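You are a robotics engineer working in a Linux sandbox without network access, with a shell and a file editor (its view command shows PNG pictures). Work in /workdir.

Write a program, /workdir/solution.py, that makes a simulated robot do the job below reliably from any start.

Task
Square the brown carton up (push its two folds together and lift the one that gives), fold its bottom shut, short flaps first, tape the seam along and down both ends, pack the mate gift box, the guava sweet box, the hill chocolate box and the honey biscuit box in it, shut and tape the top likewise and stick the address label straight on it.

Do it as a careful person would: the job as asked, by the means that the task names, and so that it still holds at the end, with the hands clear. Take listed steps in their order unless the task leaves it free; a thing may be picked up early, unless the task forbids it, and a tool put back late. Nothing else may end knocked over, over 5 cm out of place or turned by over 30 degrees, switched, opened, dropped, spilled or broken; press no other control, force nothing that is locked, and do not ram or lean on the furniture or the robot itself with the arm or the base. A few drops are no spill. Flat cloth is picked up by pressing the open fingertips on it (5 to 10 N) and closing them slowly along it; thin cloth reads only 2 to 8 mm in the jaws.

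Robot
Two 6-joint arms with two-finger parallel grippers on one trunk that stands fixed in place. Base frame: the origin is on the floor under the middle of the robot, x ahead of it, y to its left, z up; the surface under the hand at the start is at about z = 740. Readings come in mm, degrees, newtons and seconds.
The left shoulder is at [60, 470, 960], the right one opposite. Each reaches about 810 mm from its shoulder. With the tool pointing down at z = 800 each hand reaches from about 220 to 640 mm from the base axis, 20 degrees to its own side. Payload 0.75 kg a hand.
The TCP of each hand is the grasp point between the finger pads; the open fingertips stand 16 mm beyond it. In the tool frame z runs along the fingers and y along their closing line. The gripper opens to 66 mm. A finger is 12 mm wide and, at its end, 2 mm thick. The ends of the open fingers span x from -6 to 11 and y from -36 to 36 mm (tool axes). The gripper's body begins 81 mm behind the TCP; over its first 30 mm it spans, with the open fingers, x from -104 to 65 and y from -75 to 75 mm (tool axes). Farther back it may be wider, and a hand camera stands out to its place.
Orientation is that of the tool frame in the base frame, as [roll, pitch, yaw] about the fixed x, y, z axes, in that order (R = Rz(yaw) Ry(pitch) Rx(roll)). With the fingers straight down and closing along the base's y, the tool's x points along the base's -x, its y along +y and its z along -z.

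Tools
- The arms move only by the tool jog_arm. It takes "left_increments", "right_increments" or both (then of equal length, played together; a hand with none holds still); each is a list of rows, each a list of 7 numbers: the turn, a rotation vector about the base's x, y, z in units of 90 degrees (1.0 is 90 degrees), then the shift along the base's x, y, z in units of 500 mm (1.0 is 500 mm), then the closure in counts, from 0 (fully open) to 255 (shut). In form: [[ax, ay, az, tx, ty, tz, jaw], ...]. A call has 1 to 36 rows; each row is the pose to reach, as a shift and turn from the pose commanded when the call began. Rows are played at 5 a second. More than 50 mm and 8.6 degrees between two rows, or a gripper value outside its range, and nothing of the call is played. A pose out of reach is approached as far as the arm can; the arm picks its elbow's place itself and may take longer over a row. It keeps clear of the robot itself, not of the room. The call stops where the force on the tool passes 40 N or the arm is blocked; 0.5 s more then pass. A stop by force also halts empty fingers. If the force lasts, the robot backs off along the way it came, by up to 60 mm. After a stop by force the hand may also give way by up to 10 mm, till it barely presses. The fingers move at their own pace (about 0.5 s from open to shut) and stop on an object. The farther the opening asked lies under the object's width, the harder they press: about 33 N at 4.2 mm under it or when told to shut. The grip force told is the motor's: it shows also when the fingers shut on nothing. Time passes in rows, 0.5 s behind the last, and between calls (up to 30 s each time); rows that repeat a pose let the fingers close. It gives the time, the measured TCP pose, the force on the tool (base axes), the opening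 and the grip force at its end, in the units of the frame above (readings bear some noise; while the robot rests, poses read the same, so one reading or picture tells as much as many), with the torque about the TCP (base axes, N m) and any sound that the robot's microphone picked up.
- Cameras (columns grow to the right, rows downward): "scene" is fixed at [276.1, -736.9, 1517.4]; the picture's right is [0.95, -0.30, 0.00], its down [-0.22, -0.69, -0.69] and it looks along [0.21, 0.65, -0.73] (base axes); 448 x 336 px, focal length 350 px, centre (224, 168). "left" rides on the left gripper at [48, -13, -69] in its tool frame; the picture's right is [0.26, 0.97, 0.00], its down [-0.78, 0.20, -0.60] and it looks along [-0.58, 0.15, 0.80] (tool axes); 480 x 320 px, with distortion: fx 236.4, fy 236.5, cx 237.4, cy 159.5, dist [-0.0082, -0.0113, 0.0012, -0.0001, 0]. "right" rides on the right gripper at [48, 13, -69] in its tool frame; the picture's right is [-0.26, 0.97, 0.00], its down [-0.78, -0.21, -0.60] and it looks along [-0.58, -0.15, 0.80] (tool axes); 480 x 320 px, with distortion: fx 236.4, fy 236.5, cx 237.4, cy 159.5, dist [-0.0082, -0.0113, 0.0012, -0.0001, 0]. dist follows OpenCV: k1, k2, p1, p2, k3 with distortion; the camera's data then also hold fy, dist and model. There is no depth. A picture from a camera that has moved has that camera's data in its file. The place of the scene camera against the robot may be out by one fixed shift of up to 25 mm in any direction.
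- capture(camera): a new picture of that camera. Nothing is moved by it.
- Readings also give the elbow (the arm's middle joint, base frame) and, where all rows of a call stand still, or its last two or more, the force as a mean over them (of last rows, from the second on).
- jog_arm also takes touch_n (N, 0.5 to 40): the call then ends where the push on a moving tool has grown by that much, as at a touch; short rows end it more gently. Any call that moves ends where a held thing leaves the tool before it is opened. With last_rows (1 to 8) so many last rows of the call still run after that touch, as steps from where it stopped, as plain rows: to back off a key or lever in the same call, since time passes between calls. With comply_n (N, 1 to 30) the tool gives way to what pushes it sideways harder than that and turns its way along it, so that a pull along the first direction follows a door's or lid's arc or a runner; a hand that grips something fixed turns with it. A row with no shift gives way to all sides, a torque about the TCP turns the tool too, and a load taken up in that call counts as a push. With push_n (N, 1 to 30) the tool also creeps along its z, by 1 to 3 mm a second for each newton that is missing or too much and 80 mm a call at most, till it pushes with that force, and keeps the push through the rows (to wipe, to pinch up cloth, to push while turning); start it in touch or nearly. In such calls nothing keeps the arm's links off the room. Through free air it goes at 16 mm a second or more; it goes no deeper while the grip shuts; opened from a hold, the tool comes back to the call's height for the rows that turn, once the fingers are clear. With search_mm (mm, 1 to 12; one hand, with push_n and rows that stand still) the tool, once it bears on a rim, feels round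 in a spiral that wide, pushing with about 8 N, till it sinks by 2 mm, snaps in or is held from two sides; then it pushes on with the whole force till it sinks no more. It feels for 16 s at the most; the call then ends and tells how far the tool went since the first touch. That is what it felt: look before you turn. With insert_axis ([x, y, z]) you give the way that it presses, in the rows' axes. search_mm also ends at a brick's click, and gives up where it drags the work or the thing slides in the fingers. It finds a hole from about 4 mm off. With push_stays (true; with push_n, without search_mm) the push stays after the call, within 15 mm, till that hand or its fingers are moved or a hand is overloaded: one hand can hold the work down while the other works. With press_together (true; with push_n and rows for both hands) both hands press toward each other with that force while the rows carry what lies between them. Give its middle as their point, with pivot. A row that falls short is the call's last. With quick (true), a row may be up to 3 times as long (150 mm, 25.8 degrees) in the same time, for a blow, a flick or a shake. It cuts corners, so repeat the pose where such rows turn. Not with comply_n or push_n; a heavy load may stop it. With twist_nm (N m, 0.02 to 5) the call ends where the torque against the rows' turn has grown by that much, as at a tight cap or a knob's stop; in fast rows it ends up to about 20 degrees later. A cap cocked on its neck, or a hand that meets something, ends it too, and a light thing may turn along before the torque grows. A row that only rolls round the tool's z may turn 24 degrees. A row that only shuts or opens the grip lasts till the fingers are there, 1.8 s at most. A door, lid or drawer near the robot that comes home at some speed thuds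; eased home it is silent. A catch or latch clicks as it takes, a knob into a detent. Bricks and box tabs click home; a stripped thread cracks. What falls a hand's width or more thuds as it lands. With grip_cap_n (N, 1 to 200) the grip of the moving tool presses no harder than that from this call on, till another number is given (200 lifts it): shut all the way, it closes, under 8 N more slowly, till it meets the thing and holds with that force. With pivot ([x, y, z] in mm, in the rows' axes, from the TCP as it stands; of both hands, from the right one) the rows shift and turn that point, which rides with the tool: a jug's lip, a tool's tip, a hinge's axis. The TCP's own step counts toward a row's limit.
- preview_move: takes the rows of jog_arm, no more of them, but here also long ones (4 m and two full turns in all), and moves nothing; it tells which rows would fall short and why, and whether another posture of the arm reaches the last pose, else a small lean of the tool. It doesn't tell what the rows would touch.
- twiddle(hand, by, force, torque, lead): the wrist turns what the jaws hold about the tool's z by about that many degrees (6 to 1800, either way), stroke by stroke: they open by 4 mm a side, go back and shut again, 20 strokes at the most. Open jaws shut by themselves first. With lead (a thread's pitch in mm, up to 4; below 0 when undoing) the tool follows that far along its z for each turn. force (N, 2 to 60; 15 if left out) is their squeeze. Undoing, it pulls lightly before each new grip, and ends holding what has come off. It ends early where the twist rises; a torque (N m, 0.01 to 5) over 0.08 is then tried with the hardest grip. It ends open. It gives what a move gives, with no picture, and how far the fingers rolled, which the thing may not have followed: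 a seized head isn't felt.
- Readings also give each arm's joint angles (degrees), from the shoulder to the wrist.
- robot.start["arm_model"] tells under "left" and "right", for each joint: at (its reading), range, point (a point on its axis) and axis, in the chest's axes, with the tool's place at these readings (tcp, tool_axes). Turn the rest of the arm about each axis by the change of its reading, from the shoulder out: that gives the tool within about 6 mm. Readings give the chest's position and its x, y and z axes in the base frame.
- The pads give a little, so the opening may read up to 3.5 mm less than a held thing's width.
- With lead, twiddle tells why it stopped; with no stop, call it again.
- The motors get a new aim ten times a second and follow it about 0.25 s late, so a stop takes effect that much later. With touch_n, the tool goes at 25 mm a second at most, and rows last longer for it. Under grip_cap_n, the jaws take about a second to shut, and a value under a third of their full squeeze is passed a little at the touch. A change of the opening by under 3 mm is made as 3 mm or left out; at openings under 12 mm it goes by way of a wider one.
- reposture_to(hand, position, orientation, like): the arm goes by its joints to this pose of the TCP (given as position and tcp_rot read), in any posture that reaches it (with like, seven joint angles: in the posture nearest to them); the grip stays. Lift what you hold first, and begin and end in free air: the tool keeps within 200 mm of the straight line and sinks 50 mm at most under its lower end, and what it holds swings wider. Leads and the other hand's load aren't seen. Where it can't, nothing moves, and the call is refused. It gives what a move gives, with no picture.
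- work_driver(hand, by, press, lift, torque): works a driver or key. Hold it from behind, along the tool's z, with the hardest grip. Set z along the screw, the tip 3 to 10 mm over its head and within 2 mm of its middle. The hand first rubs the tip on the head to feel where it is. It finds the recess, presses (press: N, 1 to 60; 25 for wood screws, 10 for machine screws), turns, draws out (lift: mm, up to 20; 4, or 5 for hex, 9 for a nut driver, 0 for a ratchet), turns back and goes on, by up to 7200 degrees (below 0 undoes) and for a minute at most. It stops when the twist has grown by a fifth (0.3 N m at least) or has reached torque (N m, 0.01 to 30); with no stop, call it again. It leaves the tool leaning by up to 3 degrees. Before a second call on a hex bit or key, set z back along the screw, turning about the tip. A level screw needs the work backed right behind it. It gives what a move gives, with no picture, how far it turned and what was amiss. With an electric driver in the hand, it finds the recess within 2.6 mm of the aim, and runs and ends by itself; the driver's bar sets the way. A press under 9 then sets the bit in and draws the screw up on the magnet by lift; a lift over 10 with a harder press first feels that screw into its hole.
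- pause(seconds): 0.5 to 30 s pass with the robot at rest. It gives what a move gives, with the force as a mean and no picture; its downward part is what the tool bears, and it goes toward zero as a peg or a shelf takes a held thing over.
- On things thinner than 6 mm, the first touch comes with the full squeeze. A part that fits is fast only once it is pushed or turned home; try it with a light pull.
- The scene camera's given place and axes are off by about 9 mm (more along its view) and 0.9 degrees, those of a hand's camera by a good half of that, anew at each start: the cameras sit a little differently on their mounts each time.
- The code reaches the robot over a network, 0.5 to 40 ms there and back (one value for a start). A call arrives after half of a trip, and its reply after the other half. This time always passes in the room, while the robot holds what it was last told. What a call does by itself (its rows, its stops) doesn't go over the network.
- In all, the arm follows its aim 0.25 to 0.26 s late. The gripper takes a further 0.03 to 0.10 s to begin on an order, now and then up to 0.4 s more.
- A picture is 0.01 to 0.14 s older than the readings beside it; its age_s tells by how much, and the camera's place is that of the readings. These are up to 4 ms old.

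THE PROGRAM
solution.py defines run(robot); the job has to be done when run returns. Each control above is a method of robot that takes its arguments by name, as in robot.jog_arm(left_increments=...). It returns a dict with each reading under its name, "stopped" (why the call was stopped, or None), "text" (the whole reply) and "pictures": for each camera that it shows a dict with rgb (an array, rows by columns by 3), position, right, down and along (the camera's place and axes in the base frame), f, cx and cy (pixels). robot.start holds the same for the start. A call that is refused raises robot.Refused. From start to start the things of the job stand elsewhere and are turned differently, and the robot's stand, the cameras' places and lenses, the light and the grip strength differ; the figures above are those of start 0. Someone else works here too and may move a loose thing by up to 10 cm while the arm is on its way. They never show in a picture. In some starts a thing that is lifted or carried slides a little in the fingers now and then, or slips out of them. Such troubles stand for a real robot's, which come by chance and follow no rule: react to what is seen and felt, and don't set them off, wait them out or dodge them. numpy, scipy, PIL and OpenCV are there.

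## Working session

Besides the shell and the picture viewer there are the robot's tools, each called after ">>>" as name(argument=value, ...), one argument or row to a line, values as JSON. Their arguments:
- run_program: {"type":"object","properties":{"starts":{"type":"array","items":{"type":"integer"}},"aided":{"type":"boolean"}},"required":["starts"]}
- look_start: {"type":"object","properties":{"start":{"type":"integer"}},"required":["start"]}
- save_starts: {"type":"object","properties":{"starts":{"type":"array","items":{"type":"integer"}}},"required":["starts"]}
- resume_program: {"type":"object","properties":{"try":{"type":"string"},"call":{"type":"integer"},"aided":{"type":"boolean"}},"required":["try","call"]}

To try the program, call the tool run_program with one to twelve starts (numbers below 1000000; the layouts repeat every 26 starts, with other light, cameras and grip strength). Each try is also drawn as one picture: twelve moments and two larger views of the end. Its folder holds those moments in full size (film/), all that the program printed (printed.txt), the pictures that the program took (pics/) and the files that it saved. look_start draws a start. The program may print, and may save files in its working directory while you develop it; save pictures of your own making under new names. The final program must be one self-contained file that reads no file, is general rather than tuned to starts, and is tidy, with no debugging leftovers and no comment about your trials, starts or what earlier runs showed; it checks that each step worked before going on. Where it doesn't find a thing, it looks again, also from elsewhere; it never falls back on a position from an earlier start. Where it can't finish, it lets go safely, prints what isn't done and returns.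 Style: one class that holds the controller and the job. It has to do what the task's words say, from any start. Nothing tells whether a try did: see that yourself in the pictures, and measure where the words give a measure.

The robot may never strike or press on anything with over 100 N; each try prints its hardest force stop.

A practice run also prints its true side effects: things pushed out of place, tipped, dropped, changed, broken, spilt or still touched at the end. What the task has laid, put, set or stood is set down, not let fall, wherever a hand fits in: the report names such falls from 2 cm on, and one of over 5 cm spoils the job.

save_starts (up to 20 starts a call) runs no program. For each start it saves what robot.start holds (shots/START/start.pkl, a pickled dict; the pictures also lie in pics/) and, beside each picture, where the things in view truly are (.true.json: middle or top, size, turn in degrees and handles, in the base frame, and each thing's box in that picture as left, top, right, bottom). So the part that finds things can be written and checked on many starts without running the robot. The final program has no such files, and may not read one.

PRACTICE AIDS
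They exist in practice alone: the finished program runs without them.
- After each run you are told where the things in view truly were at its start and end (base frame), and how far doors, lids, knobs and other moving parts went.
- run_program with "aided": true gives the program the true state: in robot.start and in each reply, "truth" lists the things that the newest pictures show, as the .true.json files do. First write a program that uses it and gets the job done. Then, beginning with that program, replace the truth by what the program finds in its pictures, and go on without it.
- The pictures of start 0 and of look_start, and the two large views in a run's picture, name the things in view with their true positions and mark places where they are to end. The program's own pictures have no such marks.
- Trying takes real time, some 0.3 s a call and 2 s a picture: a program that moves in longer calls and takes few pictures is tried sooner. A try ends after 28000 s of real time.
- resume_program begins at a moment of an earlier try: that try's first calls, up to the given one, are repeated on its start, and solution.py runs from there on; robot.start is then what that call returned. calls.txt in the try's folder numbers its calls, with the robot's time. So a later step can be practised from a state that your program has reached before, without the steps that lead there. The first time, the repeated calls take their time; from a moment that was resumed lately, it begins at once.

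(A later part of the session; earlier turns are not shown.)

```bash
cd /workdir; cmp solution.py job_128.py && echo restored; grep -v "^   fit" runs/130_start110/log.txt | sed -n '/== step 1/,$p' | sed -E 's/ q \[[^]]*\]//g; s/make_room:[0-9]+>//; s/<genexpr>:[0-9]+>//; s/ +/ /g' | cut -c1-215 | sed -n 28,92p
```

```text
restored
#39 t50 park:992>travel:539 rows 9 | l tips [345.5 301.1 818.6] lag [-0.6 -1. 3.4] F [ 5.2 -2.6 -4.5] w 54.2 
#40 t52 park:993 rows 4 | l tips [345. 300.7 762.5] lag [ 0.1 -0.7 -2.5] F [-2.9 0.8 16.4] w 54.7 
#41 t52 park:994>put_box:972 rows 1 | l tips [342.9 302. 757. ] lag [ 2. -1.9 3. ] F [-1.6 0.1 5.3] w 65.5 
#42 t54 park:995 rows 3 | l tips [344.8 301.8 819.9] lag [ 0.2 -1.7 2.1] F [-0.8 0.3 -4. ] w 65.5 
== step 2 square the carton up: call 42, sim 54, wall 156
#43 t56 square_up:1231>place_flat:1131>overview:1050>travel:539 rows 8 | l tips [ 327.9 189.1 1114.8] lag [-1.3 -0.5 2.9] F [-0.1 1. -3.8] w 65.5 | r tips [ 328.3 -336.6 1109.7] lag [-0.9 1.9 2. ] F [5.1 0.2 3.3] w 
 T front [370.0, -215.0, 742.0] -90.0 0 back wall [370.0, -385.0, 752.0] bbf 0 btf 0 bw 178 fbf 0 ftf 0 lbf 0 ltf 0 lw 2 mate [350.0, 302.0, 760.0] 90.0 0 guava [349.0, 167.0, 757.0] -90.0 0 hill [544.0, 181.0, 753.
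#44 look left square_up:1231>place_flat:1131>overview:1051>look:581 front [370.0, -215.0, 742.0] -90.0 0 back wall [370.0, -385.0, 752.0] bbf 0 btf 0 bw 178 fbf 0 ftf 0 lbf 0 ltf 0 lw 2 mate [350.0, 302.0, 760.0] 90
#45 look right square_up:1231>place_flat:1131>overview:1051>look:581 front [370.0, -215.0, 742.0] -90.0 0 back wall [370.0, -385.0, 752.0] bbf 0 btf 0 bw 178 fbf 0 ftf 0 lbf 0 ltf 0 lw 2 mate [350.0, 302.0, 760.0] 9
#46 t59 ke_room:1042>park:991>take_box:938>travel:539 rows 6 | l tips [418.5 85.5 860. ] lag [-0.1 0.1 2.4] F [-5.1 7.1 0.3] w 65.5 
 T front [370.0, -215.0, 742.0] -90.0 0 back wall [370.0, -385.0, 752.0] bbf 0 btf 0 bw 178 fbf 0 ftf 0 lbf 0 ltf 0 lw 2 mate [350.0, 302.0, 760.0] 90.0 0 guava [349.0, 167.0, 757.0] -90.0 0 hill [544.0, 181.0, 753.
#47 look left park:991>take_box:939>look:581 front [370.0, -215.0, 742.0] -90.0 0 back wall [370.0, -385.0, 752.0] bbf 0 btf 0 bw 178 fbf 0 ftf 0 lbf 0 ltf 0 lw 2 mate [350.0, 302.0, 760.0] 90.0 0 guava [349.0, 167.
#48 t61 lat:1139>park:991>take_box:948 rows 3 | l tips [441.7 69.7 794.1] lag [ 1.8 -0.8 2.4] F [-5.9 7.3 1.7] w 65.5 
 T front [370.0, -215.0, 742.0] -90.0 0 back wall [370.0, -385.0, 752.0] bbf 0 btf 0 bw 178 fbf 0 ftf 0 lbf 0 ltf 0 lw 2 mate [350.0, 302.0, 760.0] 90.0 0 guava [349.0, 167.0, 757.0] -90.0 0 hill [544.0, 181.0, 753.
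#49 t61 ke_room:1042>park:991>take_box:949>settle:464 rows 1 | l tips [443.8 67.4 796.1] lag [-0.5 1.5 0.3] F [-6.9 7.9 1.2] w 65.5 
 T front [370.0, -215.0, 742.0] -90.0 0 back wall [370.0, -385.0, 752.0] bbf 0 btf 0 bw 178 fbf 0 ftf 0 lbf 0 ltf 0 lw 2 mate [350.0, 302.0, 760.0] 90.0 0 guava [349.0, 167.0, 757.0] -90.0 0 hill [544.0, 181.0, 753.
#50 t63 lat:1139>park:991>take_box:950 rows 3 | l tips [444.1 66.2 794.1] lag [-0. 0. 0.] F [-3.9 3.7 1.8] w 65.3 ['stopped in row 3 (left hand): the force on the tool passed its limit at 47 N (the readings are from
 T front [370.0, -215.0, 742.0] -90.0 0 back wall [370.0, -385.0, 752.0] bbf 0 btf 0 bw 178 fbf 0 ftf 0 lbf 0 ltf 0 lw 2 mate [350.0, 302.0, 760.0] 90.0 0 guava [349.0, 167.0, 757.0] -90.0 0 hill [544.0, 181.0, 753.
#51 t64 lat:1139>park:991>take_box:952 rows 1 | l tips [444.9 64.8 793.8] lag [-0.7 1.3 0.4] F [ 1.4 -0.7 -0.7] w 45.4 
 T front [370.0, -215.0, 742.0] -90.0 0 back wall [370.0, -385.0, 752.0] bbf 0 btf 0 bw 178 fbf 0 ftf 0 lbf 0 ltf 0 lw 2 mate [350.0, 302.0, 760.0] 90.0 0 guava [349.0, 167.0, 757.0] -90.0 0 hill [544.0, 181.0, 753.
#52 t65 lat:1139>park:991>take_box:958 rows 6 | l tips [434.8 66.9 824.9] lag [-1.1 -0.1 4. ] F [ 6.4 -8.6 -2.5] w 66.0 
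 T front [370.0, -215.0, 742.0] -90.0 0 back wall [370.0, -385.0, 752.0] bbf 0 btf 0 bw 178 fbf 0 ftf 0 lbf 0 ltf 0 lw 2 mate [350.0, 302.0, 760.0] 90.0 0 guava [349.0, 167.0, 757.0] -90.0 0 hill [544.0, 181.0, 753.
#53 t66 ke_room:1042>park:991>take_box:938>travel:539 rows 2 | l tips [420. 85.9 858.3] lag [-0.8 0.3 4.1] F [ 5.8 -7.7 -2.5] w 66.0 
 T front [370.0, -215.0, 742.0] -90.0 0 back wall [370.0, -385.0, 752.0] bbf 0 btf 0 bw 178 fbf 0 ftf 0 lbf 0 ltf 0 lw 2 mate [350.0, 302.0, 760.0] 90.0 0 guava [349.0, 167.0, 757.0] -90.0 0 hill [544.0, 181.0, 753.
#54 look left park:991>take_box:939>look:581 front [370.0, -215.0, 742.0] -90.0 0 back wall [370.0, -385.0, 752.0] bbf 0 btf 0 bw 178 fbf 0 ftf 0 lbf 0 ltf 0 lw 2 mate [350.0, 302.0, 760.0] 90.0 0 guava [349.0, 167.
#55 t68 lat:1139>park:991>take_box:948 rows 3 | l tips [443.1 69.5 798.1] lag [ 0.2 -0.7 -1.7] F [-5.6 6.2 1.6] w 66.0 
 T front [370.0, -215.0, 742.0] -90.0 0 back wall [370.0, -385.0, 752.0] bbf 0 btf 0 bw 178 fbf 0 ftf 0 lbf 0 ltf 0 lw 2 mate [350.0, 302.0, 760.0] 90.0 0 guava [349.0, 167.0, 757.0] -90.0 0 hill [544.0, 181.0, 753.
#56 t69 lat:1139>park:991>take_box:950 rows 3 | l tips [443.9 67.4 795.5] lag [-0. 0. 0.] F [-3.2 2.5 2.2] w 65.5 ['stopped in row 3 (left hand): the force on the tool passed its limit at 47 N (the readings are from
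 T front [370.0, -215.0, 742.0] -90.0 0 back wall [370.0, -385.0, 752.0] bbf 0 btf 0 bw 178 fbf 0 ftf 0 lbf 0 ltf 0 lw 2 mate [350.0, 302.0, 760.0] 90.0 0 guava [349.0, 167.0, 757.0] -90.0 0 hill [544.0, 181.0, 753.
#57 t70 lat:1139>park:991>take_box:952 rows 1 | l tips [445.4 66. 795.1] lag [-1.5 1.2 0.4] F [ 2.3 -4.3 -0.9] w 37.2 
 T front [370.0, -215.0, 742.0] -90.0 0 back wall [370.0, -385.0, 752.0] bbf 0 btf 0 bw 178 fbf 0 ftf 0 lbf 0 ltf 0 lw 2 mate [350.0, 302.0, 760.0] 90.0 0 guava [349.0, 167.0, 757.0] -90.0 0 hill [544.0, 181.0, 753.
#58 t71 lat:1139>park:991>take_box:958 rows 6 | l tips [442.8 62.9 788.9] lag [-0. 0. 0.] F [-4.1 5.4 0.7] w 66.0 ['stopped in row 4 (left hand): the force on the tool passed its limit at 40 N (the readings are from
 T front [370.0, -215.0, 742.0] -90.0 0 back wall [370.0, -385.0, 752.0] bbf 0 btf 0 bw 178 fbf 0 ftf 0 lbf 0 ltf 0 lw 2 mate [350.0, 302.0, 760.0] 90.0 0 guava [349.0, 167.0, 757.0] -90.0 0 hill [544.0, 181.0, 753.
#59 t72 ke_room:1042>park:991>take_box:938>travel:539 rows 3 | l tips [420.6 86.6 859.1] lag [-1.6 -0.5 3.4] F [ 5.6 -7.4 -1.4] w 66.0 
 T front [370.0, -215.0, 742.0] -90.0 0 back wall [370.0, -385.0, 752.0] bbf 0 btf 0 bw 178 fbf 0 ftf 0 lbf 0 ltf 0 lw 2 mate [350.0, 302.0, 760.0] 90.0 0 guava [349.0, 167.0, 757.0] -90.0 0 hill [544.0, 181.0, 753.
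#60 look left park:991>take_box:939>look:581 front [370.0, -215.0, 742.0] -90.0 0 back wall [370.0, -385.0, 752.0] bbf 0 btf 0 bw 178 fbf 0 ftf 0 lbf 0 ltf 0 lw 2 mate [350.0, 302.0, 760.0] 90.0 0 guava [349.0, 167.
#61 t74 lat:1139>park:991>take_box:948 rows 3 | l tips [443.7 68.7 796.7] lag [-0.6 0.4 -0.3] F [-5.2 6.3 0.7] w 66.0 
 T front [370.0, -215.0, 742.0] -90.0 0 back wall [370.0, -385.0, 752.0] bbf 0 btf 0 bw 178 fbf 0 ftf 0 lbf 0 ltf 0 lw 2 mate [350.0, 302.0, 760.0] 90.0 0 guava [349.0, 167.0, 757.0] -90.0 0 hill [544.0, 181.0, 753.
#62 t75 lat:1139>park:991>take_box:950 rows 3 | l tips [443.3 64.2 791.1] lag [-0. 0. 0.] F [-3.3 2.2 3. ] w 65.8 ['stopped in row 3 (left hand): the force on the tool passed its limit at 45 N (the readings are from
 T front [370.0, -215.0, 742.0] -90.0 0 back wall [370.0, -385.0, 752.0] bbf 0 btf 0 bw 178 fbf 0 ftf 0 lbf 0 ltf 0 lw 2 mate [350.0, 302.0, 760.0] 90.0 0 guava [349.0, 167.0, 757.0] -90.0 0 hill [544.0, 181.0, 753.
#63 t76 lat:1139>park:991>take_box:952 rows 1 | l tips [443.2 64.1 790.6] lag [0.1 0.1 0.5] F [-1.6 1.2 1. ] w 35.8 
 T front [370.0, -215.0, 742.0] -90.0 0 back wall [370.0, -385.0, 752.0] bbf 0 btf 0 bw 178 fbf 0 ftf 0 lbf 0 ltf 0 lw 2 mate [350.0, 302.0, 760.0] 90.0 0 guava [349.0, 167.0, 757.0] -90.0 0 hill [544.0, 181.0, 753.
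#64 t78 lat:1139>park:991>take_box:958 rows 6 | l tips [435.3 68. 825.6] lag [-1.9 -1. 3.3] F [ 5.6 -7.8 -2.7] w 65.8 
 T front [370.0, -215.0, 742.0] -90.0 0 back wall [370.0, -385.0, 752.0] bbf 0 btf 0 bw 178 fbf 0 ftf 0 lbf 0 ltf 0 lw 2 mate [350.0, 302.0, 760.0] 90.0 0 guava [349.0, 167.0, 757.0] -90.0 0 hill [544.0, 181.0, 753.
#65 t79 ke_room:1042>park:991>take_box:938>travel:539 rows 2 | l tips [420.5 87. 858.4] lag [-1.5 -0.6 4. ] F [ 4.4 -6.5 -1.3] w 65.8 
 T front [370.0, -215.0, 742.0] -90.0 0 back wall [370.0, -385.0, 752.0] bbf 0 btf 0 bw 178 fbf 0 ftf 0 lbf 0 ltf 0 lw 2 mate [350.0, 302.0, 760.0] 90.0 0 guava [349.0, 167.0, 757.0] -90.0 0 hill [544.0, 181.0, 753.
#66 look left park:991>take_box:939>look:581 front [370.0, -215.0, 742.0] -90.0 0 back wall [370.0, -385.0, 752.0] bbf 0 btf 0 bw 178 fbf 0 ftf 0 lbf 0 ltf 0 lw 2 mate [350.0, 302.0, 760.0] 90.0 0 guava [349.0, 167.
#67 t81 lat:1139>park:991>take_box:948 rows 3 | l tips [444.4 69.9 797.6] lag [ 1.3 -0.5 -1.1] F [-5.7 6.5 1.3] w 65.8 
 T front [370.0, -215.0, 742.0] -90.0 0 back wall [370.0, -385.0, 752.0] bbf 0 btf 0 bw 178 fbf 0 ftf 0 lbf 0 ltf 0 lw 2 mate [350.0, 302.0, 760.0] 90.0 0 guava [349.0, 167.0, 757.0] -90.0 0 hill [544.0, 181.0, 753.
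#68 t82 lat:1139>park:991>take_box:950 rows 3 | l tips [445.1 69. 797.4] lag [-0. 0. 0.] F [-2.7 0.6 3.4] w 65.5 ['stopped in row 3 (left hand): the force on the tool passed its limit at 48 N (the readings are from 
 T front [370.0, -215.0, 742.0] -90.0 0 back wall [370.0, -385.0, 752.0] bbf 0 btf 0 bw 178 fbf 0 ftf 0 lbf 0 ltf 0 lw 2 mate [350.0, 302.0, 760.0] 90.0 0 guava [349.0, 167.0, 757.0] -90.0 0 hill [544.0, 181.0, 753.
#69 t83 lat:1139>park:991>take_box:952 rows 1 | l tips [446. 68.6 796.4] lag [-0.9 0.3 1. ] F [-0.8 1.2 0.2] w 36.0 
 T front [370.0, -215.0, 742.0] -90.0 0 back wall [370.0, -385.0, 752.0] bbf 0 btf 0 bw 178 fbf 0 ftf 0 lbf 0 ltf 0 lw 2 mate [350.0, 302.0, 760.0] 90.0 0 guava [349.0, 167.0, 757.0] -90.0 0 hill [544.0, 181.0, 753.
#70 t84 lat:1139>park:991>take_box:958 rows 6 | l tips [443.9 66.9 794. ] lag [-0. 0. 0.] F [-4. 2. 3.1] w 65.8 ['stopped in row 3 (left hand): the force on the tool passed its limit at 50 N (the readings are from a
 T front [370.0, -215.0, 742.0] -90.0 0 back wall [370.0, -385.0, 752.0] bbf 0 btf 0 bw 178 fbf 0 ftf 0 lbf 0 ltf 0 lw 2 mate [350.0, 302.0, 760.0] 90.0 0 guava [349.0, 167.0, 757.0] -90.0 0 hill [544.0, 181.0, 753.
#71 t85 ke_room:1042>park:991>take_box:938>travel:539 rows 2 | l tips [423.5 87.5 858.6] lag [-2.3 -1. 3.8] F [ 4.3 -6.6 -2. ] w 66.0 
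 T front [370.0, -215.0, 742.0] -90.0 0 back wall [370.0, -385.0, 752.0] bbf 0 btf 0 bw 178 fbf 0 ftf 0 lbf 0 ltf 0 lw 2 mate [350.0, 302.0, 760.0] 90.0 0 guava [349.0, 167.0, 757.0] -90.0 0 hill [544.0, 181.0, 753.
#72 look left park:991>take_box:939>look:581 front [370.0, -215.0, 742.0] -90.0 0 back wall [370.0, -385.0, 752.0] bbf 0 btf 0 bw 178 fbf 0 ftf 0 lbf 0 ltf 0 lw 2 mate [350.0, 302.0, 760.0] 90.0 0 guava [349.0, 167.
#73 t86 lat:1139>park:991>take_box:948 rows 3 | l tips [445. 70. 797.6] lag [ 1.2 -0.6 -1.2] F [-5.3 7. 2. ] w 66.0 
 T front [370.0, -215.0, 742.0] -90.0 0 back wall [370.0, -385.0, 752.0] bbf 0 btf 0 bw 178 fbf 0 ftf 0 lbf 0 ltf 0 lw 2 mate [350.0, 302.0, 760.0] 90.0 0 guava [349.0, 167.0, 757.0] -90.0 0 hill [544.0, 181.0, 753.
#74 t88 lat:1139>park:991>take_box:950 rows 3 | l tips [445.6 68.8 797.1] lag [-0. 0. 0.] F [-3.1 2.1 2.6] w 65.8 ['stopped in row 3 (left hand): the force on the tool passed its limit at 50 N (the readings are from
 T front [370.0, -215.0, 742.0] -90.0 0 back wall [370.0, -385.0, 752.0] bbf 0 btf 0 bw 178 fbf 0 ftf 0 lbf 0 ltf 0 lw 2 mate [350.0, 302.0, 760.0] 90.0 0 guava [349.0, 167.0, 757.0] -90.0 0 hill [544.0, 181.0, 753.
#75 t89 lat:1139>park:991>take_box:952 rows 1 | l tips [447.6 67.4 796.9] lag [-1.9 1.3 0.3] F [ 2.3 -2.5 0.9] w 35.8 
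 T front [370.0, -215.0, 742.0] -90.0 0 back wall [370.0, -385.0, 752.0] bbf 0 btf 0 bw 178 fbf 0 ftf 0 lbf 0 ltf 0 lw 2 mate [350.0, 302.0, 760.0] 90.0 0 guava [349.0, 167.0, 757.0] -90.0 0 hill [544.0, 181.0, 753.
#76 t90 lat:1139>park:991>take_box:958 rows 6 | l tips [444. 64.4 793.6] lag [-0. 0. 0.] F [-2.4 0.1 2.4] w 65.5 ['stopped in row 3 (left hand): the force on the tool passed its limit at 50 N (the readings are from 
```

View /workdir/runs/130_start110/film.png

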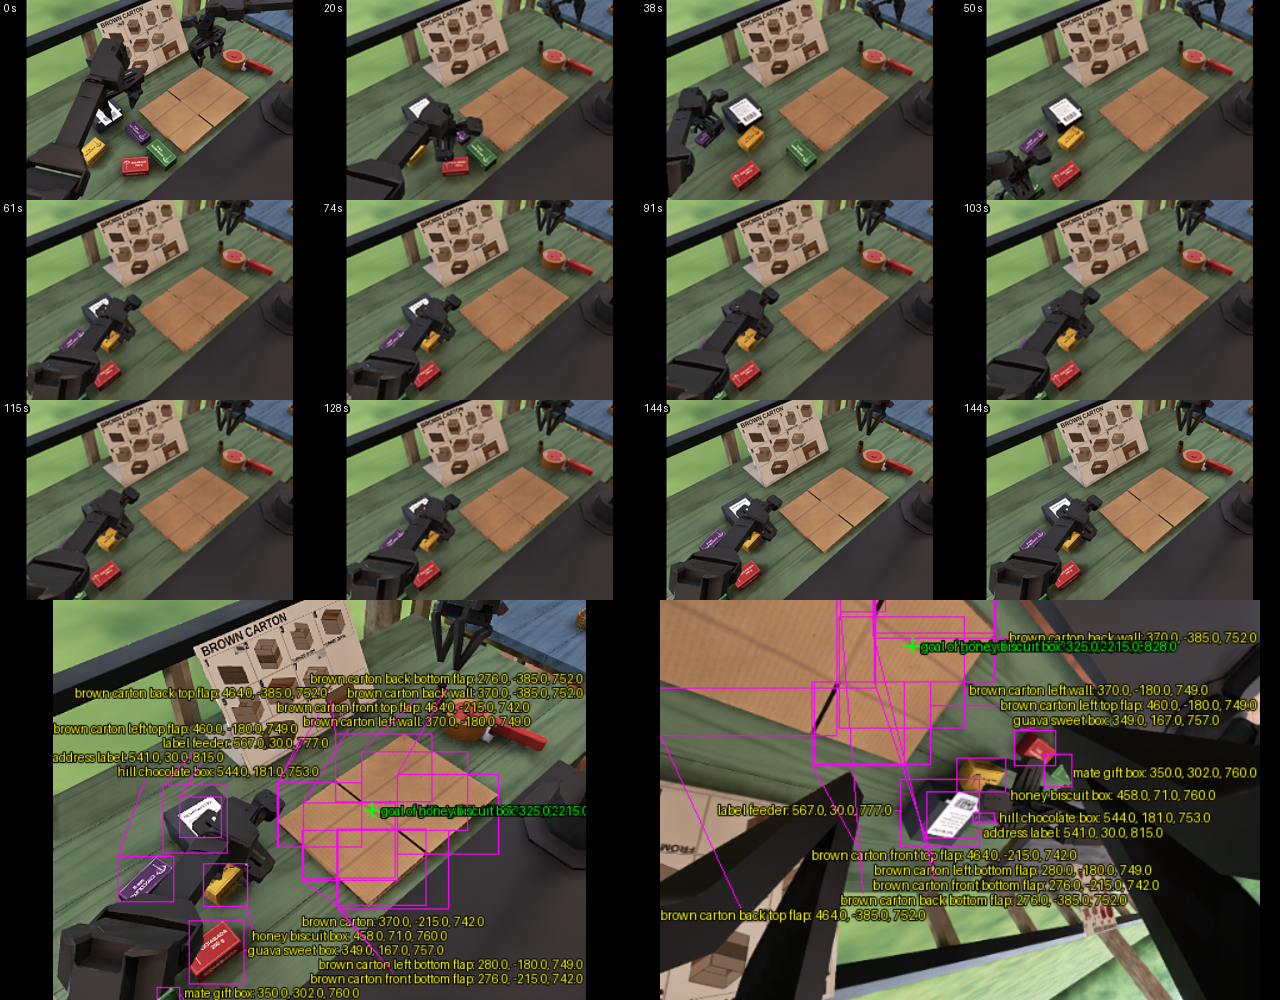

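```bash
cd /workdir && cat src/d_start.py
```

```text
    # Finding the things

    def survey(self):
        """Finds everything on the table, and learns from these pictures how the arms' readings err."""
        stations = {LEFT: [((290, 260, 1200), (430, 130), 0), ((300, 90, 1120), (400, -110), 60),
                           ((440, 200, 1110), (430, -20), -55), ((330, 330, 1130), (430, 260), -20),
                           ((340, 290, 1130), (270, 250), 0)],
                    RIGHT: [((290, -340, 1220), (430, -270), 0), ((400, -480, 1130), (410, -300), 55),
                            ((330, -190, 1130), (410, -230), -60), ((370, -540, 1130), (460, -520), 10),
                            ((360, -520, 1130), (290, -540), 10)]}
        views = []
        for station in zip(*stations.values()):
            self.travel({h: [watching(h, vec(*eye), vec(*target, TABLE), roll)]
                         for h, (eye, target, roll) in zip(HANDS, station)})
            views += [self.look(h) for h in HANDS]
        self.study(views)

    def study(self, views):
        x, y = self.cells[..., 0], self.cells[..., 1]
        place, score = self.scan(views[1::2], 'card', 10, (410, 270), range(-135, -44, 5), x > 220)
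        if score < .3:
            raise RuntimeError('the flat carton is not to be seen')
        guess = place - 205 * heading(place[2])
        self.flat, _, agree = self.fit(views, lambda v: [('card', flat_shape(*v))], guess, (50, 50, 10),
                                       (32, 20, 12, 6, 4), calibrate=True)
        if agree < .5:
            raise RuntimeError('the flat carton does not look as it should')
        table = cv2.morphologyEx((self.floor_map(views, 'table', 0) > .3).astype(np.uint8), cv2.MORPH_OPEN, np.ones((7, 7)))
        self.tabletop = cv2.fillConvexPoly(np.zeros_like(table), cv2.convexHull(cv2.findNonZero(table)), 1) > 0
        found = {name: self.seek_box(name, views, y > place[1]) for name in BOXES}
        found = {name: box for name, box in found.items() if box is not None}

        def model(v):
            return [('card', flat_shape(*v[:3]))] + [(BOXES[name][0], faces(*block((*w[:2], TABLE), w[2], BOXES[name][1])))
                                                     for name, w in zip(found, v[3:].reshape(-1, 3))]

        guess = np.r_[self.flat, np.ravel([(*box.foot[:2], box.yaw) for box in found.values()])]
        values = self.fit(views, model, guess, (50, 50, 10) * (len(found) + 1), (6, 4, 3), calibrate=True)[0]
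        self.flat = values[:3]
        for name, w in zip(found, values[3:].reshape(-1, 3)):
            self.note_box(name, box_at(BOXES[name][1], *w))
        self.seek_label(views)
        self.seek_gun(views, y < place[1])
        self.floor = self.floor_map(views, 'table', 0) > 0
        for box in found.values():
            self.floor |= np.hypot(x - box.foot[0], y - box.foot[1]) < 75
        self.floor &= self.tabletop
        self.keep_free = self.body(LEFT, self.at_folds(*self.flat_spot(-90))[LEFT])
        self.goal = {h: self.corrected(h, self.aim[h], 1) for h in HANDS}

    def seek_box(self, name, views, region=True, expected=None):
        """Looks for a box: where it is expected, else anywhere, lying flat, on its side or propped up."""
        colour, flat = BOXES[name]

        def guesses():
            if expected:
                yield expected, 0
            for size, ways in ((flat, [(0, 0, 0, 0)]), ((flat[0], flat[2], flat[1]), [(.12, 0, 0, 0)]),
                               (flat, [(.2, 36, 0, 0), (.2, 24, 0, 28), (.2, 24, 0, -28), (.2, 14, 32, 0), (.2, 14, -32, 0)])):
                place, score = self.scan(views, colour, size[2] + ways[0][1] / 2, size[:2], range(0, 180, 10), self.tabletop & region)
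                for handicap, up, *tilt in ways if score > .4 else ():
                    yield box_at(size, *place, TABLE + up, *tilt), handicap

        best = None, .62
        for box, handicap in guesses():
            leeways = ((20, 20, 12, 10, 12, 12), (24, 14, 8, 4, 3)) if box.foot[2] > TABLE else ((20, 20, 1.5, 10, .1, .1), (14, 8, 4, 3))
            (x, y, z, yaw, *tilt), doubt, agree = self.fit(views, lambda v: [(colour, faces(*askew(box.size, *v)))],
                                                           (*box.foot, box.yaw, box.roll, box.pitch), *leeways, play=3)
            if agree - handicap > best[1] and doubt[:2].max() < 6:
                best = box_at(box.size, x, y, yaw, *((z, *tilt) if z > TABLE + 8 else ())), agree - handicap
            if best[1] > .78:
                break
        return best[0]

    def note_box(self, name, box):
        self.boxes[name], self.obstacles[name] = box, block(box.foot, box.yaw, box.size)

    def see_boxes(self, views):
        """Notes the boxes that have been moved since they were last seen."""
        for name in set(self.boxes) - set(self.packed):
            box = self.seek_box(name, views, self.cells[..., 1] > -200, self.boxes[name])
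            if box and norm(box.foot - self.boxes[name].foot) > 12:
                self.note_box(name, box)

    def seek_label(self, views):
        """Looks for the label on its feeder; its yaw points from its free end into the feeder."""
        place, score = self.scan(views, 'white', LABEL_HEIGHT, LABEL, range(-60, 61, 6),
                                 self.tabletop & (self.cells[..., 1] > self.flat[1] - 60))
        if score < .4:
            return False
        self.label = self.fit(views, lambda v: [('white', faces(*block((*v[:2], TABLE), v[2], (*LABEL, LABEL_HEIGHT)))[:1])],
                              place, (20, 20, 10), (8, 4, 3))[0]
        self.note_label()
        return True

    def note_label(self):
        foot, yaw = vec(*self.label[:2], TABLE), self.label[2]
        self.obstacles['feeder'] = block(foot + 26 * heading(yaw), yaw, (122, 120, LABEL_HEIGHT + 1))
        self.obstacles['label'] = block(foot + (LABEL_HEIGHT - 4) * Z, yaw, (*LABEL, 8))

    def seek_gun(self, views, region):
        """Looks for the tape gun on the table by its red handle; the roll tells which way round it lies."""
        handle, score = self.scan(views, 'red', 42, (116, 24), range(-90, 90, 6), self.tabletop & region)
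        if score < .35:
            return False
        roll = np.maximum(self.floor_map(views, 'red', 56), self.floor_map(views, 'orange', 52)).clip(0) * self.tabletop

        def roll_seen(place):
            return roll[np.linalg.norm(self.cells[..., :2] - on_gun(HUB, *place)[:2], axis=2) < 52].sum() * CELL ** 2

        guess = max(((*on_gun(vec(93, 17, 0), *handle[:2], yaw, side)[:2], yaw, side)
                     for yaw in (handle[2], handle[2] + 180) for side in (1, -1)), key=roll_seen)
        values, _, agree = self.fit(views, lambda v: [('red', gun_shape(*v, guess[3]))], guess[:3], (25, 25, 10), (16, 8, 4, 3))
        if agree < .55 or roll_seen(guess) < 700:
            return False
        self.note_gun(vec(*values, guess[3]))
        return True

    def note_gun(self, place):
        self.gun, self.obstacles['gun'] = place, block((*place[:2], TABLE), place[2], (307, 125, 58))

    def search(self, hand, what, seek, near):
        """Looks from further and further places round `near` until seek(views) succeeds."""
        views = []
        for offset in (0, 0), (0, 160), (0, -160), (130, 0), (-130, -60), (-130, 120):
            target = vec(*(near[:2] + offset), TABLE)
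            toward = unit((SHOULDER[hand] - target) * (1, 1, 0))
            poses = [watching(hand, target + toward * back + Z * 400, target) for back in range(40, 400, 40)]
            poses = [p for p in poses if leeway(hand, p) > 5]
            if poses:
                self.repose(hand, poses[0], False)
                views.append(self.look(hand))
                if seek(views):
                    return
        raise RuntimeError(f'the {what} is not to be seen')

    # The boxes

    def box_grip(self, box, end, lean, offset=0, tilt=0):
        """The open jaws astride a box, with the camera toward one of its ends."""
        way = heading(box.yaw) * end
        height = max(box.size[2] - 18, 6 + OPEN / 2 * sin(abs(tilt)))
        return tips_at(box.foot + way * offset + Z * height, turn(way * (tilt + end * box.roll)) @ leaning(way, (way, lean)), OPEN)

    def free_grip(self, hand, blocks, *grip, tilts=(0, 9, -9, 17, -17)):
        """Such a grip that the hand can reach, tilted sideways as little as it must be; else None."""
        for tilt in tilts:
            pose = self.box_grip(*grip, tilt)
            if (all(leeway(hand, p) > 3 for p in (pose, backed(pose, 50), raised(pose)))
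                    and all(clearance(self.body(hand, p), blocks) > 4 for p in (pose, backed(pose, 50)))):
                return pose
        return None

    def packing_ends(self, name, box):
        """The ends of a box with which the left hand can take it as it must for packing."""
        blocks = self.blocks(name, 'table', 'carton') + [block((*PACK_SPOT[:2], TABLE), PACK_SPOT[2], (200, 265, 195))]
        return [end for end in (1, -1) if box.foot[2] == TABLE and self.free_grip(LEFT, blocks, box, end, *STACKS[name][1:])]

    def well_placed(self, name, box):
        shape = block(box.foot, box.yaw, box.size)
        return (faces(*shape)[..., 1].min() > max(105, self.flat[1] + 60) and clearance(self.keep_free, [shape]) > 14
                and bool(self.packing_ends(name, box)))

    def box_grips(self, hand, blocks, box):
        return [(end, lean) for lean in (0, 15, -15, 28, -25, 38) for end in (1, -1) if self.free_grip(hand, blocks, box, end, lean, 0)]

    def room_round(self, box, blocks, floor):
        """The least gap between a box and the blocks; below zero also if it is not wholly on the given cells."""
        points = box.foot + 10 * Z + BOX_POINTS * box.size @ turn(Z * box.yaw).T
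        cells = np.round((points - self.cells[0, 0])[:, :2] / CELL).astype(int)
        return clearance(points, blocks) if floor[tuple(np.clip(cells, 0, np.array(floor.shape) - 1).T)].all() else -1

    def parking_plan(self, name, hand, suits, span):
        """A grip on a box, a free spot in a span of y that suits it, and the pose there."""
        box, blocks = self.boxes[name], self.blocks(name, 'table')
        grips = self.box_grips(hand, blocks, box)[:3]
        floor = cv2.erode(self.floor.astype(np.uint8), np.ones((7, 7)))
        spots = sorted(itertools.product(range(240, 640, 15), range(*span, 15), range(0, 180, 15)),
                       key=lambda s: s[1] + .5 * abs(s[0] - 340) + .4 * abs(s[2] - 90))
        for gap, (x, y, yaw) in itertools.product((34, 24), spots if grips else ()):
            spot = box_at(box.size, x, y, yaw)
            if norm((spot.foot - SHOULDER[hand])[:2]) > 720 or self.room_round(spot, blocks, floor) < gap:
                continue
            for (end, lean), way in itertools.product(grips, (1, -1)) if suits(spot) else ():
                if place := self.free_grip(hand, blocks, spot, way, lean, 0, tilts=[0] if hand == LEFT else (0, 12, -12)):
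                    return end, lean, spot, shifted(place, 0, 0)
        return None

    def find_box(self, name, hand=LEFT):
        def seek(views):
            box = self.seek_box(name, views, self.cells[..., 1] > -330)
            if box:
                self.note_box(name, box)
            return box

        self.search(hand, name, seek, self.boxes[name].foot if name in self.boxes else vec(400, 150, TABLE))

    def take_box(self, hand, name, end, lean, offset=0):
        """Looks closely at a box and grips it. Returns False if it has to be planned anew."""
        box, blocks = self.boxes[name], self.blocks(name, 'table')
        grip = self.free_grip(hand, blocks, box, end, lean, offset) or self.box_grip(box, end, lean, offset)
        stations = [shifted(backed(grip, back), grip[1][:, 0] * aside + up * Z) for back, aside, up in ((105, 22, 0), (75, 0, 0), (40, 0, 45))]
        self.travel({hand: [max(stations, key=lambda p: min(leeway(hand, p), clearance(self.body(hand, p), blocks) - 5, 3))]})
        seen = self.seek_box(name, [self.look(hand)], np.linalg.norm(self.cells - box.foot, axis=2) < 150, box)
        if not seen:
            self.find_box(name, hand)
            return False
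        self.note_box(name, seen)
        if norm(seen.foot - box.foot) > 14 or abs(wrap(seen.yaw - box.yaw)) > 10 or seen.size != box.size:
            return False
        twist = turn(Z * (seen.yaw - box.yaw))
        grip = seen.foot + twist @ (grip[0] - box.foot), twist @ grip[1], OPEN
        self.go(hand, backed(grip, 36))
        self.settle([hand])
        self.go(hand, grip, step=15)
        if self.lag(hand) @ grip[1][:, 2] < 9:
            self.grip([hand], 0, grip_cap_n=14)
            if self.holds(hand, box.size[1] + 2, 7):
                upright = self.box_grip(seen, end, lean, offset)
                corners = faces(*self.obstacles.pop(name)).reshape(-1, 3)
                self.load[hand] = (corners - upright[0]) @ upright[1]
                return True
        self.go(hand, grip, backed(grip, 70), step=20, grip_cap_n=200)
        return False

    def carried(self, hand, name, stop):
        """Whether the box is still in the hand; if not, it is looked for where it fell."""
        if not stop and self.holds(hand, self.boxes[name].size[1] + 2, 7):
            return True
        self.load[hand] = np.zeros((0, 3))
        self.boxes[name] = box_at(self.boxes[name].size, *self.tips(hand)[:2], 0)
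        self.go(hand, backed(self.goal[hand], 40, OPEN), grip_cap_n=200)
        self.find_box(name, hand)
        return False

    def put_box(self, hand):
        self.grip([hand], OPEN, grip_cap_n=200)
        self.load[hand] = np.zeros((0, 3))

    def park(self, name, relay):
        """Tries to move a box out of the carton's way or, as a relay, to where the left hand reaches it well.

        Returns False if there is no way to."""
        def handy(spot):
            return any(self.free_grip(LEFT, self.blocks(name, 'table'), spot, end, 0, 0) for end in (1, -1))

        hand = RIGHT if relay else LEFT
        plan = (self.parking_plan(name, hand, handy, (-90, 200)) if relay else
                self.parking_plan(name, hand, lambda spot: self.well_placed(name, spot), (150, 460)))
        if not plan:
            return False
        end, lean, spot, place = plan
        other = LEFT if relay else RIGHT
        if relay or self.goal[RIGHT][0][1] > -250:
            self.travel({other: [shifted(self.resting(other), -SIDE[other] * 120 * Y)]})
        if self.take_box(hand, name, end, lean):
            stop = self.travel({hand: [raised(self.goal[hand]), raised(place)]}, step=55, swing=14, hold=0)
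            if self.carried(hand, name, stop) and self.carried(hand, name, self.go(hand, shifted(place, -2 * Z), step=20)):
                self.put_box(hand)
                self.go(hand, backed(place, 60, OPEN))
                self.note_box(name, spot)
        return True

    def drag_box(self, name):
        """Draws a box that the jaws cannot get round into the open, with a fingertip on its top.

        Returns False if there is no need or no way to."""
        box, blocks = self.boxes[name], self.blocks(name, 'table')

        def spot(way, distance):
            return box_at(box.size, *(box.foot + way * distance)[:2], box.yaw, box.foot[2])

        def on_box(way, side, distance, up):
            tool = leaning(side * np.cross(Z, way), (way, 15))
            return tips_at(spot(way, distance).foot + (box.size[2] + up) * Z, tool, OPEN, np.sign(tool[:, 1] @ -way))

        def room(way, side, distance):
            poses = [on_box(way, side, *place) for place in itertools.product((0, distance / 2, distance), (0, 60))]
            if (min(min(leeway(LEFT, p), clearance(self.body(LEFT, p), blocks)) for p in poses) < 4
                    or min(self.room_round(spot(way, d), blocks, self.tabletop) for d in range(20, distance, 15)) < 2):
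                return 0
            end = spot(way, distance - 15)
            return bool(self.box_grips(LEFT, blocks, end)) * self.room_round(end, blocks, self.tabletop) / (distance + 50)

        if self.box_grips(LEFT, blocks, box):
            return False
        way, side, distance = max(itertools.product(map(heading, range(0, 360, 20)), (1, -1), (55, 85, 120)), key=lambda plan: room(*plan))
        if room(way, side, distance) <= 0:
            return False
        self.travel({LEFT: [on_box(way, side, 0, 60)]})
        self.go(LEFT, on_box(way, side, 0, 8), step=20, hold=1)
        self.feel_down([LEFT])
        press = self.pose(LEFT)[0][2] - on_box(way, side, 0, 7)[0][2]
        self.go(LEFT, on_box(way, side, 0, press), on_box(way, side, distance + 8, press), step=12, hold=1)
        self.go(LEFT, on_box(way, side, distance, 60))
        self.note_box(name, spot(way, distance))
        self.find_box(name)
        return True

    def make_room(self):
        """Moves the boxes that lie where the carton will be worked on; returns whether there were any to move."""
        for name in BOXES:
            if name not in self.boxes:
                self.find_box(name)
        for moves in range(14):
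            astray = sorted((n for n in BOXES if not self.well_placed(n, self.boxes[n])), key=lambda n: -self.boxes[n].foot[1])
            if not (any(self.park(name, relay) for relay in (False, True) for name in astray) or any(map(self.drag_box, astray))):
                break
        if min(box.foot[1] for box in self.boxes.values()) < 120:
            raise RuntimeError('a box is in the way and cannot be moved')
        return moves > 0
```

```bash
cd /workdir && cat src/b_move.py
```

```text
class CartonJob:
    """The controller and the job. A step that cannot be done raises RuntimeError."""

    def __init__(self, robot):
        self.robot, self.now = robot, robot.start
        self.fault = {h: np.zeros(15) for h in HANDS}
        self.goal, self.lead, self.aim, self.command, self.drift = {}, {}, {}, {}, {}
        for hand in HANDS:
            self.take_up(hand, self.unsagged(hand))
        self.load = {h: np.zeros((0, 3)) for h in HANDS}
        self.table_tint = {h: vec(-.18, -.22) for h in HANDS}
        self.cells = np.stack(np.broadcast_arrays(*np.mgrid[140:800:CELL, -920:520:CELL], TABLE), -1)
        self.obstacles = {'table': block((400, 0, TABLE - 100), 0, (2000, 3000, 100)),
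                          'stand': block((0, 0, 0), 0, (376, 1230, 833))}
        self.obstacles.update({h + ' shoulder': block(SHOULDER[h] * (1, 1, 0), 0, (160, 130, 940)) for h in HANDS})
        self.floor = self.tabletop = self.keep_free = self.flat = self.tube = self.carton = self.gun_home = self.label = None
        self.gun = vec(*GUN_SPOT, 0, 0)  # x, y, yaw, and 1 if its hub is up, -1 if down, 0 if it has yet to be found
        self.boxes, self.packed, self.heard, self.unsure, self.owed = {}, [], '', set(), {}
        self.ajar = self.gun_aside = self.gun_swing = 0

    # Moving

    def joints(self, hand):
        return np.delete(self.now[hand + '_joint angles'], 2)

    def read(self, hand):
        """The pose that the motors tell."""
        tool = Rotation.from_euler('xyz', self.now[hand + '_tcp_rot'], degrees=True).as_matrix()
        return vec(*self.now[hand + '_position']), tool, self.now[hand + '_grip_width']

    def unsagged(self, hand):
        """The command that would hold the hand where it is."""
        return nudged(hand, self.read(hand), self.joints(hand), -sag(self.joints(hand)))

    def flipped(self, hand):
        return self.joints(hand)[4] < 0

    def corrected(self, hand, pose, sign, flipped=None):
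        """Turns a motor pose into the true one (sign 1), or a true one into the motors' (sign -1)."""
        fault = sign * self.fault[hand]
        q = inverse(hand, pose, self.flipped(hand) if flipped is None else flipped)
        return shifted(nudged(hand, pose, q, fault[:6]), fault[6:9])

    def pose(self, hand):
        return self.corrected(hand, self.read(hand), 1)

    def tips(self, hand, side=0):
        position, tool, opening = self.pose(hand)
        return position + tool @ vec(0, side * opening / 2, FINGERTIP)

    def lag(self, hand):
        return self.goal[hand][0] - self.pose(hand)[0]

    def force(self, hand):
        return vec(*self.now.get(hand + '_mean force', self.now[hand + '_force']))

    def holds(self, hand, width, play=5):
        return abs(self.read(hand)[2] + 1 - width) < play

    def take_up(self, hand, command):
        """Starts afresh from the pose that the robot holds as its command."""
        q = inverse(hand, command, self.flipped(hand))
        self.command[hand], self.aim[hand] = command, nudged(hand, command, q, sag(q))
        self.goal[hand], self.drift[hand] = self.corrected(hand, self.aim[hand], 1), (q + sag(q), np.zeros(6))
        self.drop_lead(hand)

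    def commanded(self, hand, aim):
        """The pose to command so that the joints, which sag and stick, come to a motor pose."""
        q, (last, drift) = inverse(hand, aim, self.flipped(hand)), self.drift[hand]
        drift = np.clip(drift + (q - last) / .15, -1, 1)
        self.aim[hand], self.drift[hand] = aim, (q, drift)
        return nudged(hand, aim, q, (STICTION + vec(0, sag(q)[1] / 2, 0, 0, 0, 0)) * drift - sag(q))

    def send(self, rows, **options):
        """Plays rows of motor poses. Returns why it stopped: None, 'touch', 'slip' or 'jam'."""
        pace = 3 if 'quick' in options else 1
        queue = [{h: self.commanded(h, r[min(k, len(r) - 1)]) for h, r in rows.items()} for k in range(max(map(len, rows.values())))]
        while queue:
            part, done, queue, self.owed = [self.command], [], [self.owed | row for row in queue], {}
            for k, row in enumerate(queue):
                count = 1 + int(max(steps(part[-1][h], row[h], 49 * pace, 8.4 * pace) for h in row))
                part, done = part + [{h: between(part[-1][h], row[h], (n + 1) / count) for h in row} for n in range(count)], done + [k] * count
            increments = {h + '_increments': [np.r_[turn_of(r[h][1] @ part[0][h][1].T) / 90, (r[h][0] - part[0][h][0]) / 500,
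                                                    np.clip(255 * (1 - r[h][2] / OPEN), 0, 255)].tolist()
                                              for r in part[1:37]] for h in queue[0]}
            self.now = self.robot.jog_arm(**increments, **options)
            self.heard += ' '.join(re.findall('heard:.*', self.now['text']))
            short = re.search(r'out of reach.*?row (\d+).*short by ([\d.]+) mm', self.now['text'])
            why = self.now['stopped'] or short and float(short.group(2)) > 14 and short.group(0)
            if not why:
                k = int(short.group(1)) if short else 36
                self.command = self.command | part[:k + 1][-1]
                self.unsure.update(rows if short else ())
                queue = queue[done[k]:] if len(done) > k else []
                continue
            number = re.search(r'row (\d+)', why)
            k = int(np.clip(int(number.group(1)) if number else 1, 1, len(done)))
            self.owed = {h: queue[0].get(h, self.command[h]) for h in HANDS if h not in rows}
            self.command = self.command | part[k]
            for hand in HANDS:
                self.command[hand] = shifted(self.unsagged(hand), 0, self.command[hand][2])
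                self.unsure.add(hand)
            if 'held thing' in why and not any(len(self.load[h]) for h in HANDS):
                queue = queue[done[k - 1] + 1:] or queue[-1:]
                continue
            for hand in rows:
                self.take_up(hand, self.command[hand])
            return 'touch' if 'as was asked' in why else 'slip' if 'held thing' in why else 'jam'
        return None

    def move(self, ways, step=30, swing=7, hold=0, **options):
        """Takes the hands in straight lines, and together, through their lists of poses."""
        rows, last = {h: [] for h in ways}, dict(self.aim)
        for poses in zip(*ways.values()):
            aims = {h: self.corrected(h, (p[0] + self.lead[h][0], self.lead[h][1] @ p[1], p[2]), -1)
                    for h, p in zip(ways, poses)}
            count = max(1, int(np.ceil(max(steps(last[h], aims[h], step, swing) for h in ways))))
            for h in ways:
                rows[h] += [between(last[h], aims[h], (k + 1) / count) for k in range(count)]
            last = aims
        self.goal.update({h: way[-1] for h, way in ways.items()})
        return self.send({h: r + r[-1:] * hold for h, r in rows.items()}, **options)

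    def go(self, hand, *poses, **options):
        return self.move({hand: poses}, **options)

    def grip(self, hands, opening, **options):
        self.goal.update({h: shifted(self.goal[h], 0, opening) for h in hands})
        return self.send({h: [shifted(self.aim[h], 0, opening)] for h in hands}, **options)

    def correct_lead(self, hand, gain=1.0, limit=45):
        shift, twist = self.lead[hand]
        shift = shift + gain * self.lag(hand)
        miss = turn_of(self.goal[hand][1] @ self.pose(hand)[1].T)
        self.lead[hand] = unit(shift) * min(norm(shift), limit), turn(miss * (gain == 1)) @ twist

    def settle(self, hands, tolerance=2.5, tries=2):
        """Makes up for the soft joints until the hands stand at their goals."""
        for _ in range(tries):
            if max(norm(self.lag(h)) for h in hands) < tolerance:
                return
            for h in hands:
                self.correct_lead(h)
            self.move({h: [self.goal[h]] for h in hands})

    def follow(self, ways, gain=.6, limit=30):
        """Leads the hands through poses against a load, pose by pose. Returns whether they got through."""
        for poses in zip(*ways.values()):
            stop = self.move({h: [p] for h, p in zip(ways, poses)}, step=12)
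            if stop == 'jam' or max(norm(self.force(h)) for h in ways) > limit:
                return False
            for h in ways:
                self.correct_lead(h, gain)
        return True

    def feel_down(self, hands):
        """Lowers the hands in small steps till they no longer follow."""
        for _ in range(8):
            before = {h: self.tips(h)[2] for h in hands}
            self.move({h: [shifted(self.goal[h], -4 * Z)] for h in hands}, hold=1)
            hands = [h for h in hands if before[h] - self.tips(h)[2] > 1.5]
            if not hands:
                return

    def drop_lead(self, *hands):
        self.lead.update({h: (np.zeros(3), np.eye(3)) for h in hands})

    def body(self, hand, pose):
        """Points on the gripper, its load and the underside of the forearm."""
        forearm = np.linspace(pose[0] - pose[1][:, 2] * WRIST, forward(hand, inverse(hand, pose))[2], 5) - 30 * Z
        return np.vstack([np.vstack([hull(pose[2]), self.load[hand]]) @ pose[1].T + pose[0], forearm])

    def blocks(self, *without):
        return [b for name, b in self.obstacles.items() if name not in without]

    def route(self, hand, start, end, opening, blocks):
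        """Joint angles along a free way between two sets of them, lifted as little as needed."""
        def lifted(q, angle):
            up = forward(hand, q - vec(0, angle, 0, 0, 0, 0))
            pose = up[0] + (forward(hand, q)[1] - up[1])[:, 2] * WRIST, forward(hand, q)[1]
            return np.clip(inverse(hand, pose, q[4] < 0), JOINT_LOW, JOINT_HIGH)

        best = None
        for rise, fall in (0, 0), (10, 0), (0, 10), (10, 10), (20, 8), (8, 20), (20, 20), (32, 15), (15, 32), (35, 35):
            knots = [start] + [lifted(q, a) for q, a in ((start, rise), (end, fall)) if a] + [end]
            way = np.vstack([start] + [np.linspace(a, b, 2 + int(np.abs(b - a).max() / 3))[1:]
                                       for a, b in zip(knots, knots[1:])])
            poses = [(*forward(hand, q)[:2], opening) for q in way]
            gaps = np.array([clearance(self.body(hand, p), blocks) for p in poses])
            gone = np.cumsum([0] + [norm(a[0] - b[0]) for a, b in zip(poses, poses[1:])])
            spare = (gaps - np.minimum(22, np.minimum(gaps[0] + gone / 8, gaps[-1] + (gone[-1] - gone) / 8))).min()
            if best is None or spare > best[0] + 2:
                best = spare, way
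            if spare > -4:
                break
        return best[1]

    def travel(self, ways, step=75, swing=16, hold=1, tries=2):
        """Takes the hands quickly by their joints through lists of poses, round what is in the way."""
        rows = {}
        for hand, way in ways.items():
            blocks, flipped = self.blocks(), self.flipped(hand)
            for other in set(HANDS) - set(ways):
                position, tool, _ = self.pose(other)
                blocks.append((position + tool @ vec(-20, 0, -140), tool, vec(95, 70, 70)))
            last, poses, q = self.aim[hand], [], inverse(hand, self.aim[hand], flipped)
            for pose in way:
                if leeway(hand, pose, flipped) < -8:
                    raise RuntimeError(f'the {hand} hand does not reach {pose[0].round()}')
                route = self.route(hand, q, inverse(hand, self.corrected(hand, pose, -1), flipped), pose[2], blocks)
                fine = [(*forward(hand, a + (b - a) * k / 3)[:2], pose[2]) for a, b in zip(route, route[1:]) for k in (1, 2, 3)]
                for this, following in zip(fine, fine[1:] + [None]):
                    if following is None or steps(last, following, step, swing) > 1:
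                        poses.append(last := this)
                q = route[-1]
            rows[hand] = poses + poses[-1:] * hold
            self.goal[hand] = way[-1]
        self.drop_lead(*ways)
        stop = self.send(rows, quick=True)
        if stop == 'jam' and not self.now['stopped'] and tries > 1:  # it only fell short: plan anew from where it is
            return self.travel(ways, step, swing, hold, tries - 1)
        if stop == 'jam':
            raise RuntimeError('an arm was stopped on its way')
        for hand in self.unsure & set(ways) if hold and not stop else ():
            (position, tool, opening), aim, read = self.command[hand], self.aim[hand], self.read(hand)
            self.command[hand] = position + read[0] - aim[0], read[1] @ aim[1].T @ tool, opening
            self.unsure.remove(hand)
        return stop

    def repose(self, hand, pose, flipped):
        """Goes to a pose in free air, with the wrist bent the other way if need be."""
        if flipped == self.flipped(hand):
            self.travel({hand: [pose]})
            return
        away = vec(-15, -SIDE[hand] * 35, 45)
        for attempt in range(3):
            aim = shifted(self.corrected(hand, shifted(pose, away * attempt), -1, flipped), 0, self.aim[hand][2])
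            try:
                self.now = self.robot.reposture_to(
                    hand=hand, position=aim[0].tolist(), like=np.insert(inverse(hand, aim, flipped), 2, 0).tolist(),
                    orientation=Rotation.from_matrix(aim[1]).as_euler('xyz', degrees=True).tolist())
                break
            except self.robot.Refused:
                self.go(hand, shifted(self.goal[hand], away))
        else:
            raise RuntimeError(f'the {hand} wrist finds no way to bend over')
        if self.now['stopped']:
            raise RuntimeError('an arm was stopped on its way')
        self.take_up(hand, aim)
        self.unsure.discard(hand)
        self.owed.pop(hand, None)

    def resting(self, hand):
        return watching(hand, vec(300, -SIDE[hand] * 330 - 70, 1180), vec(345, -90, 845))
```

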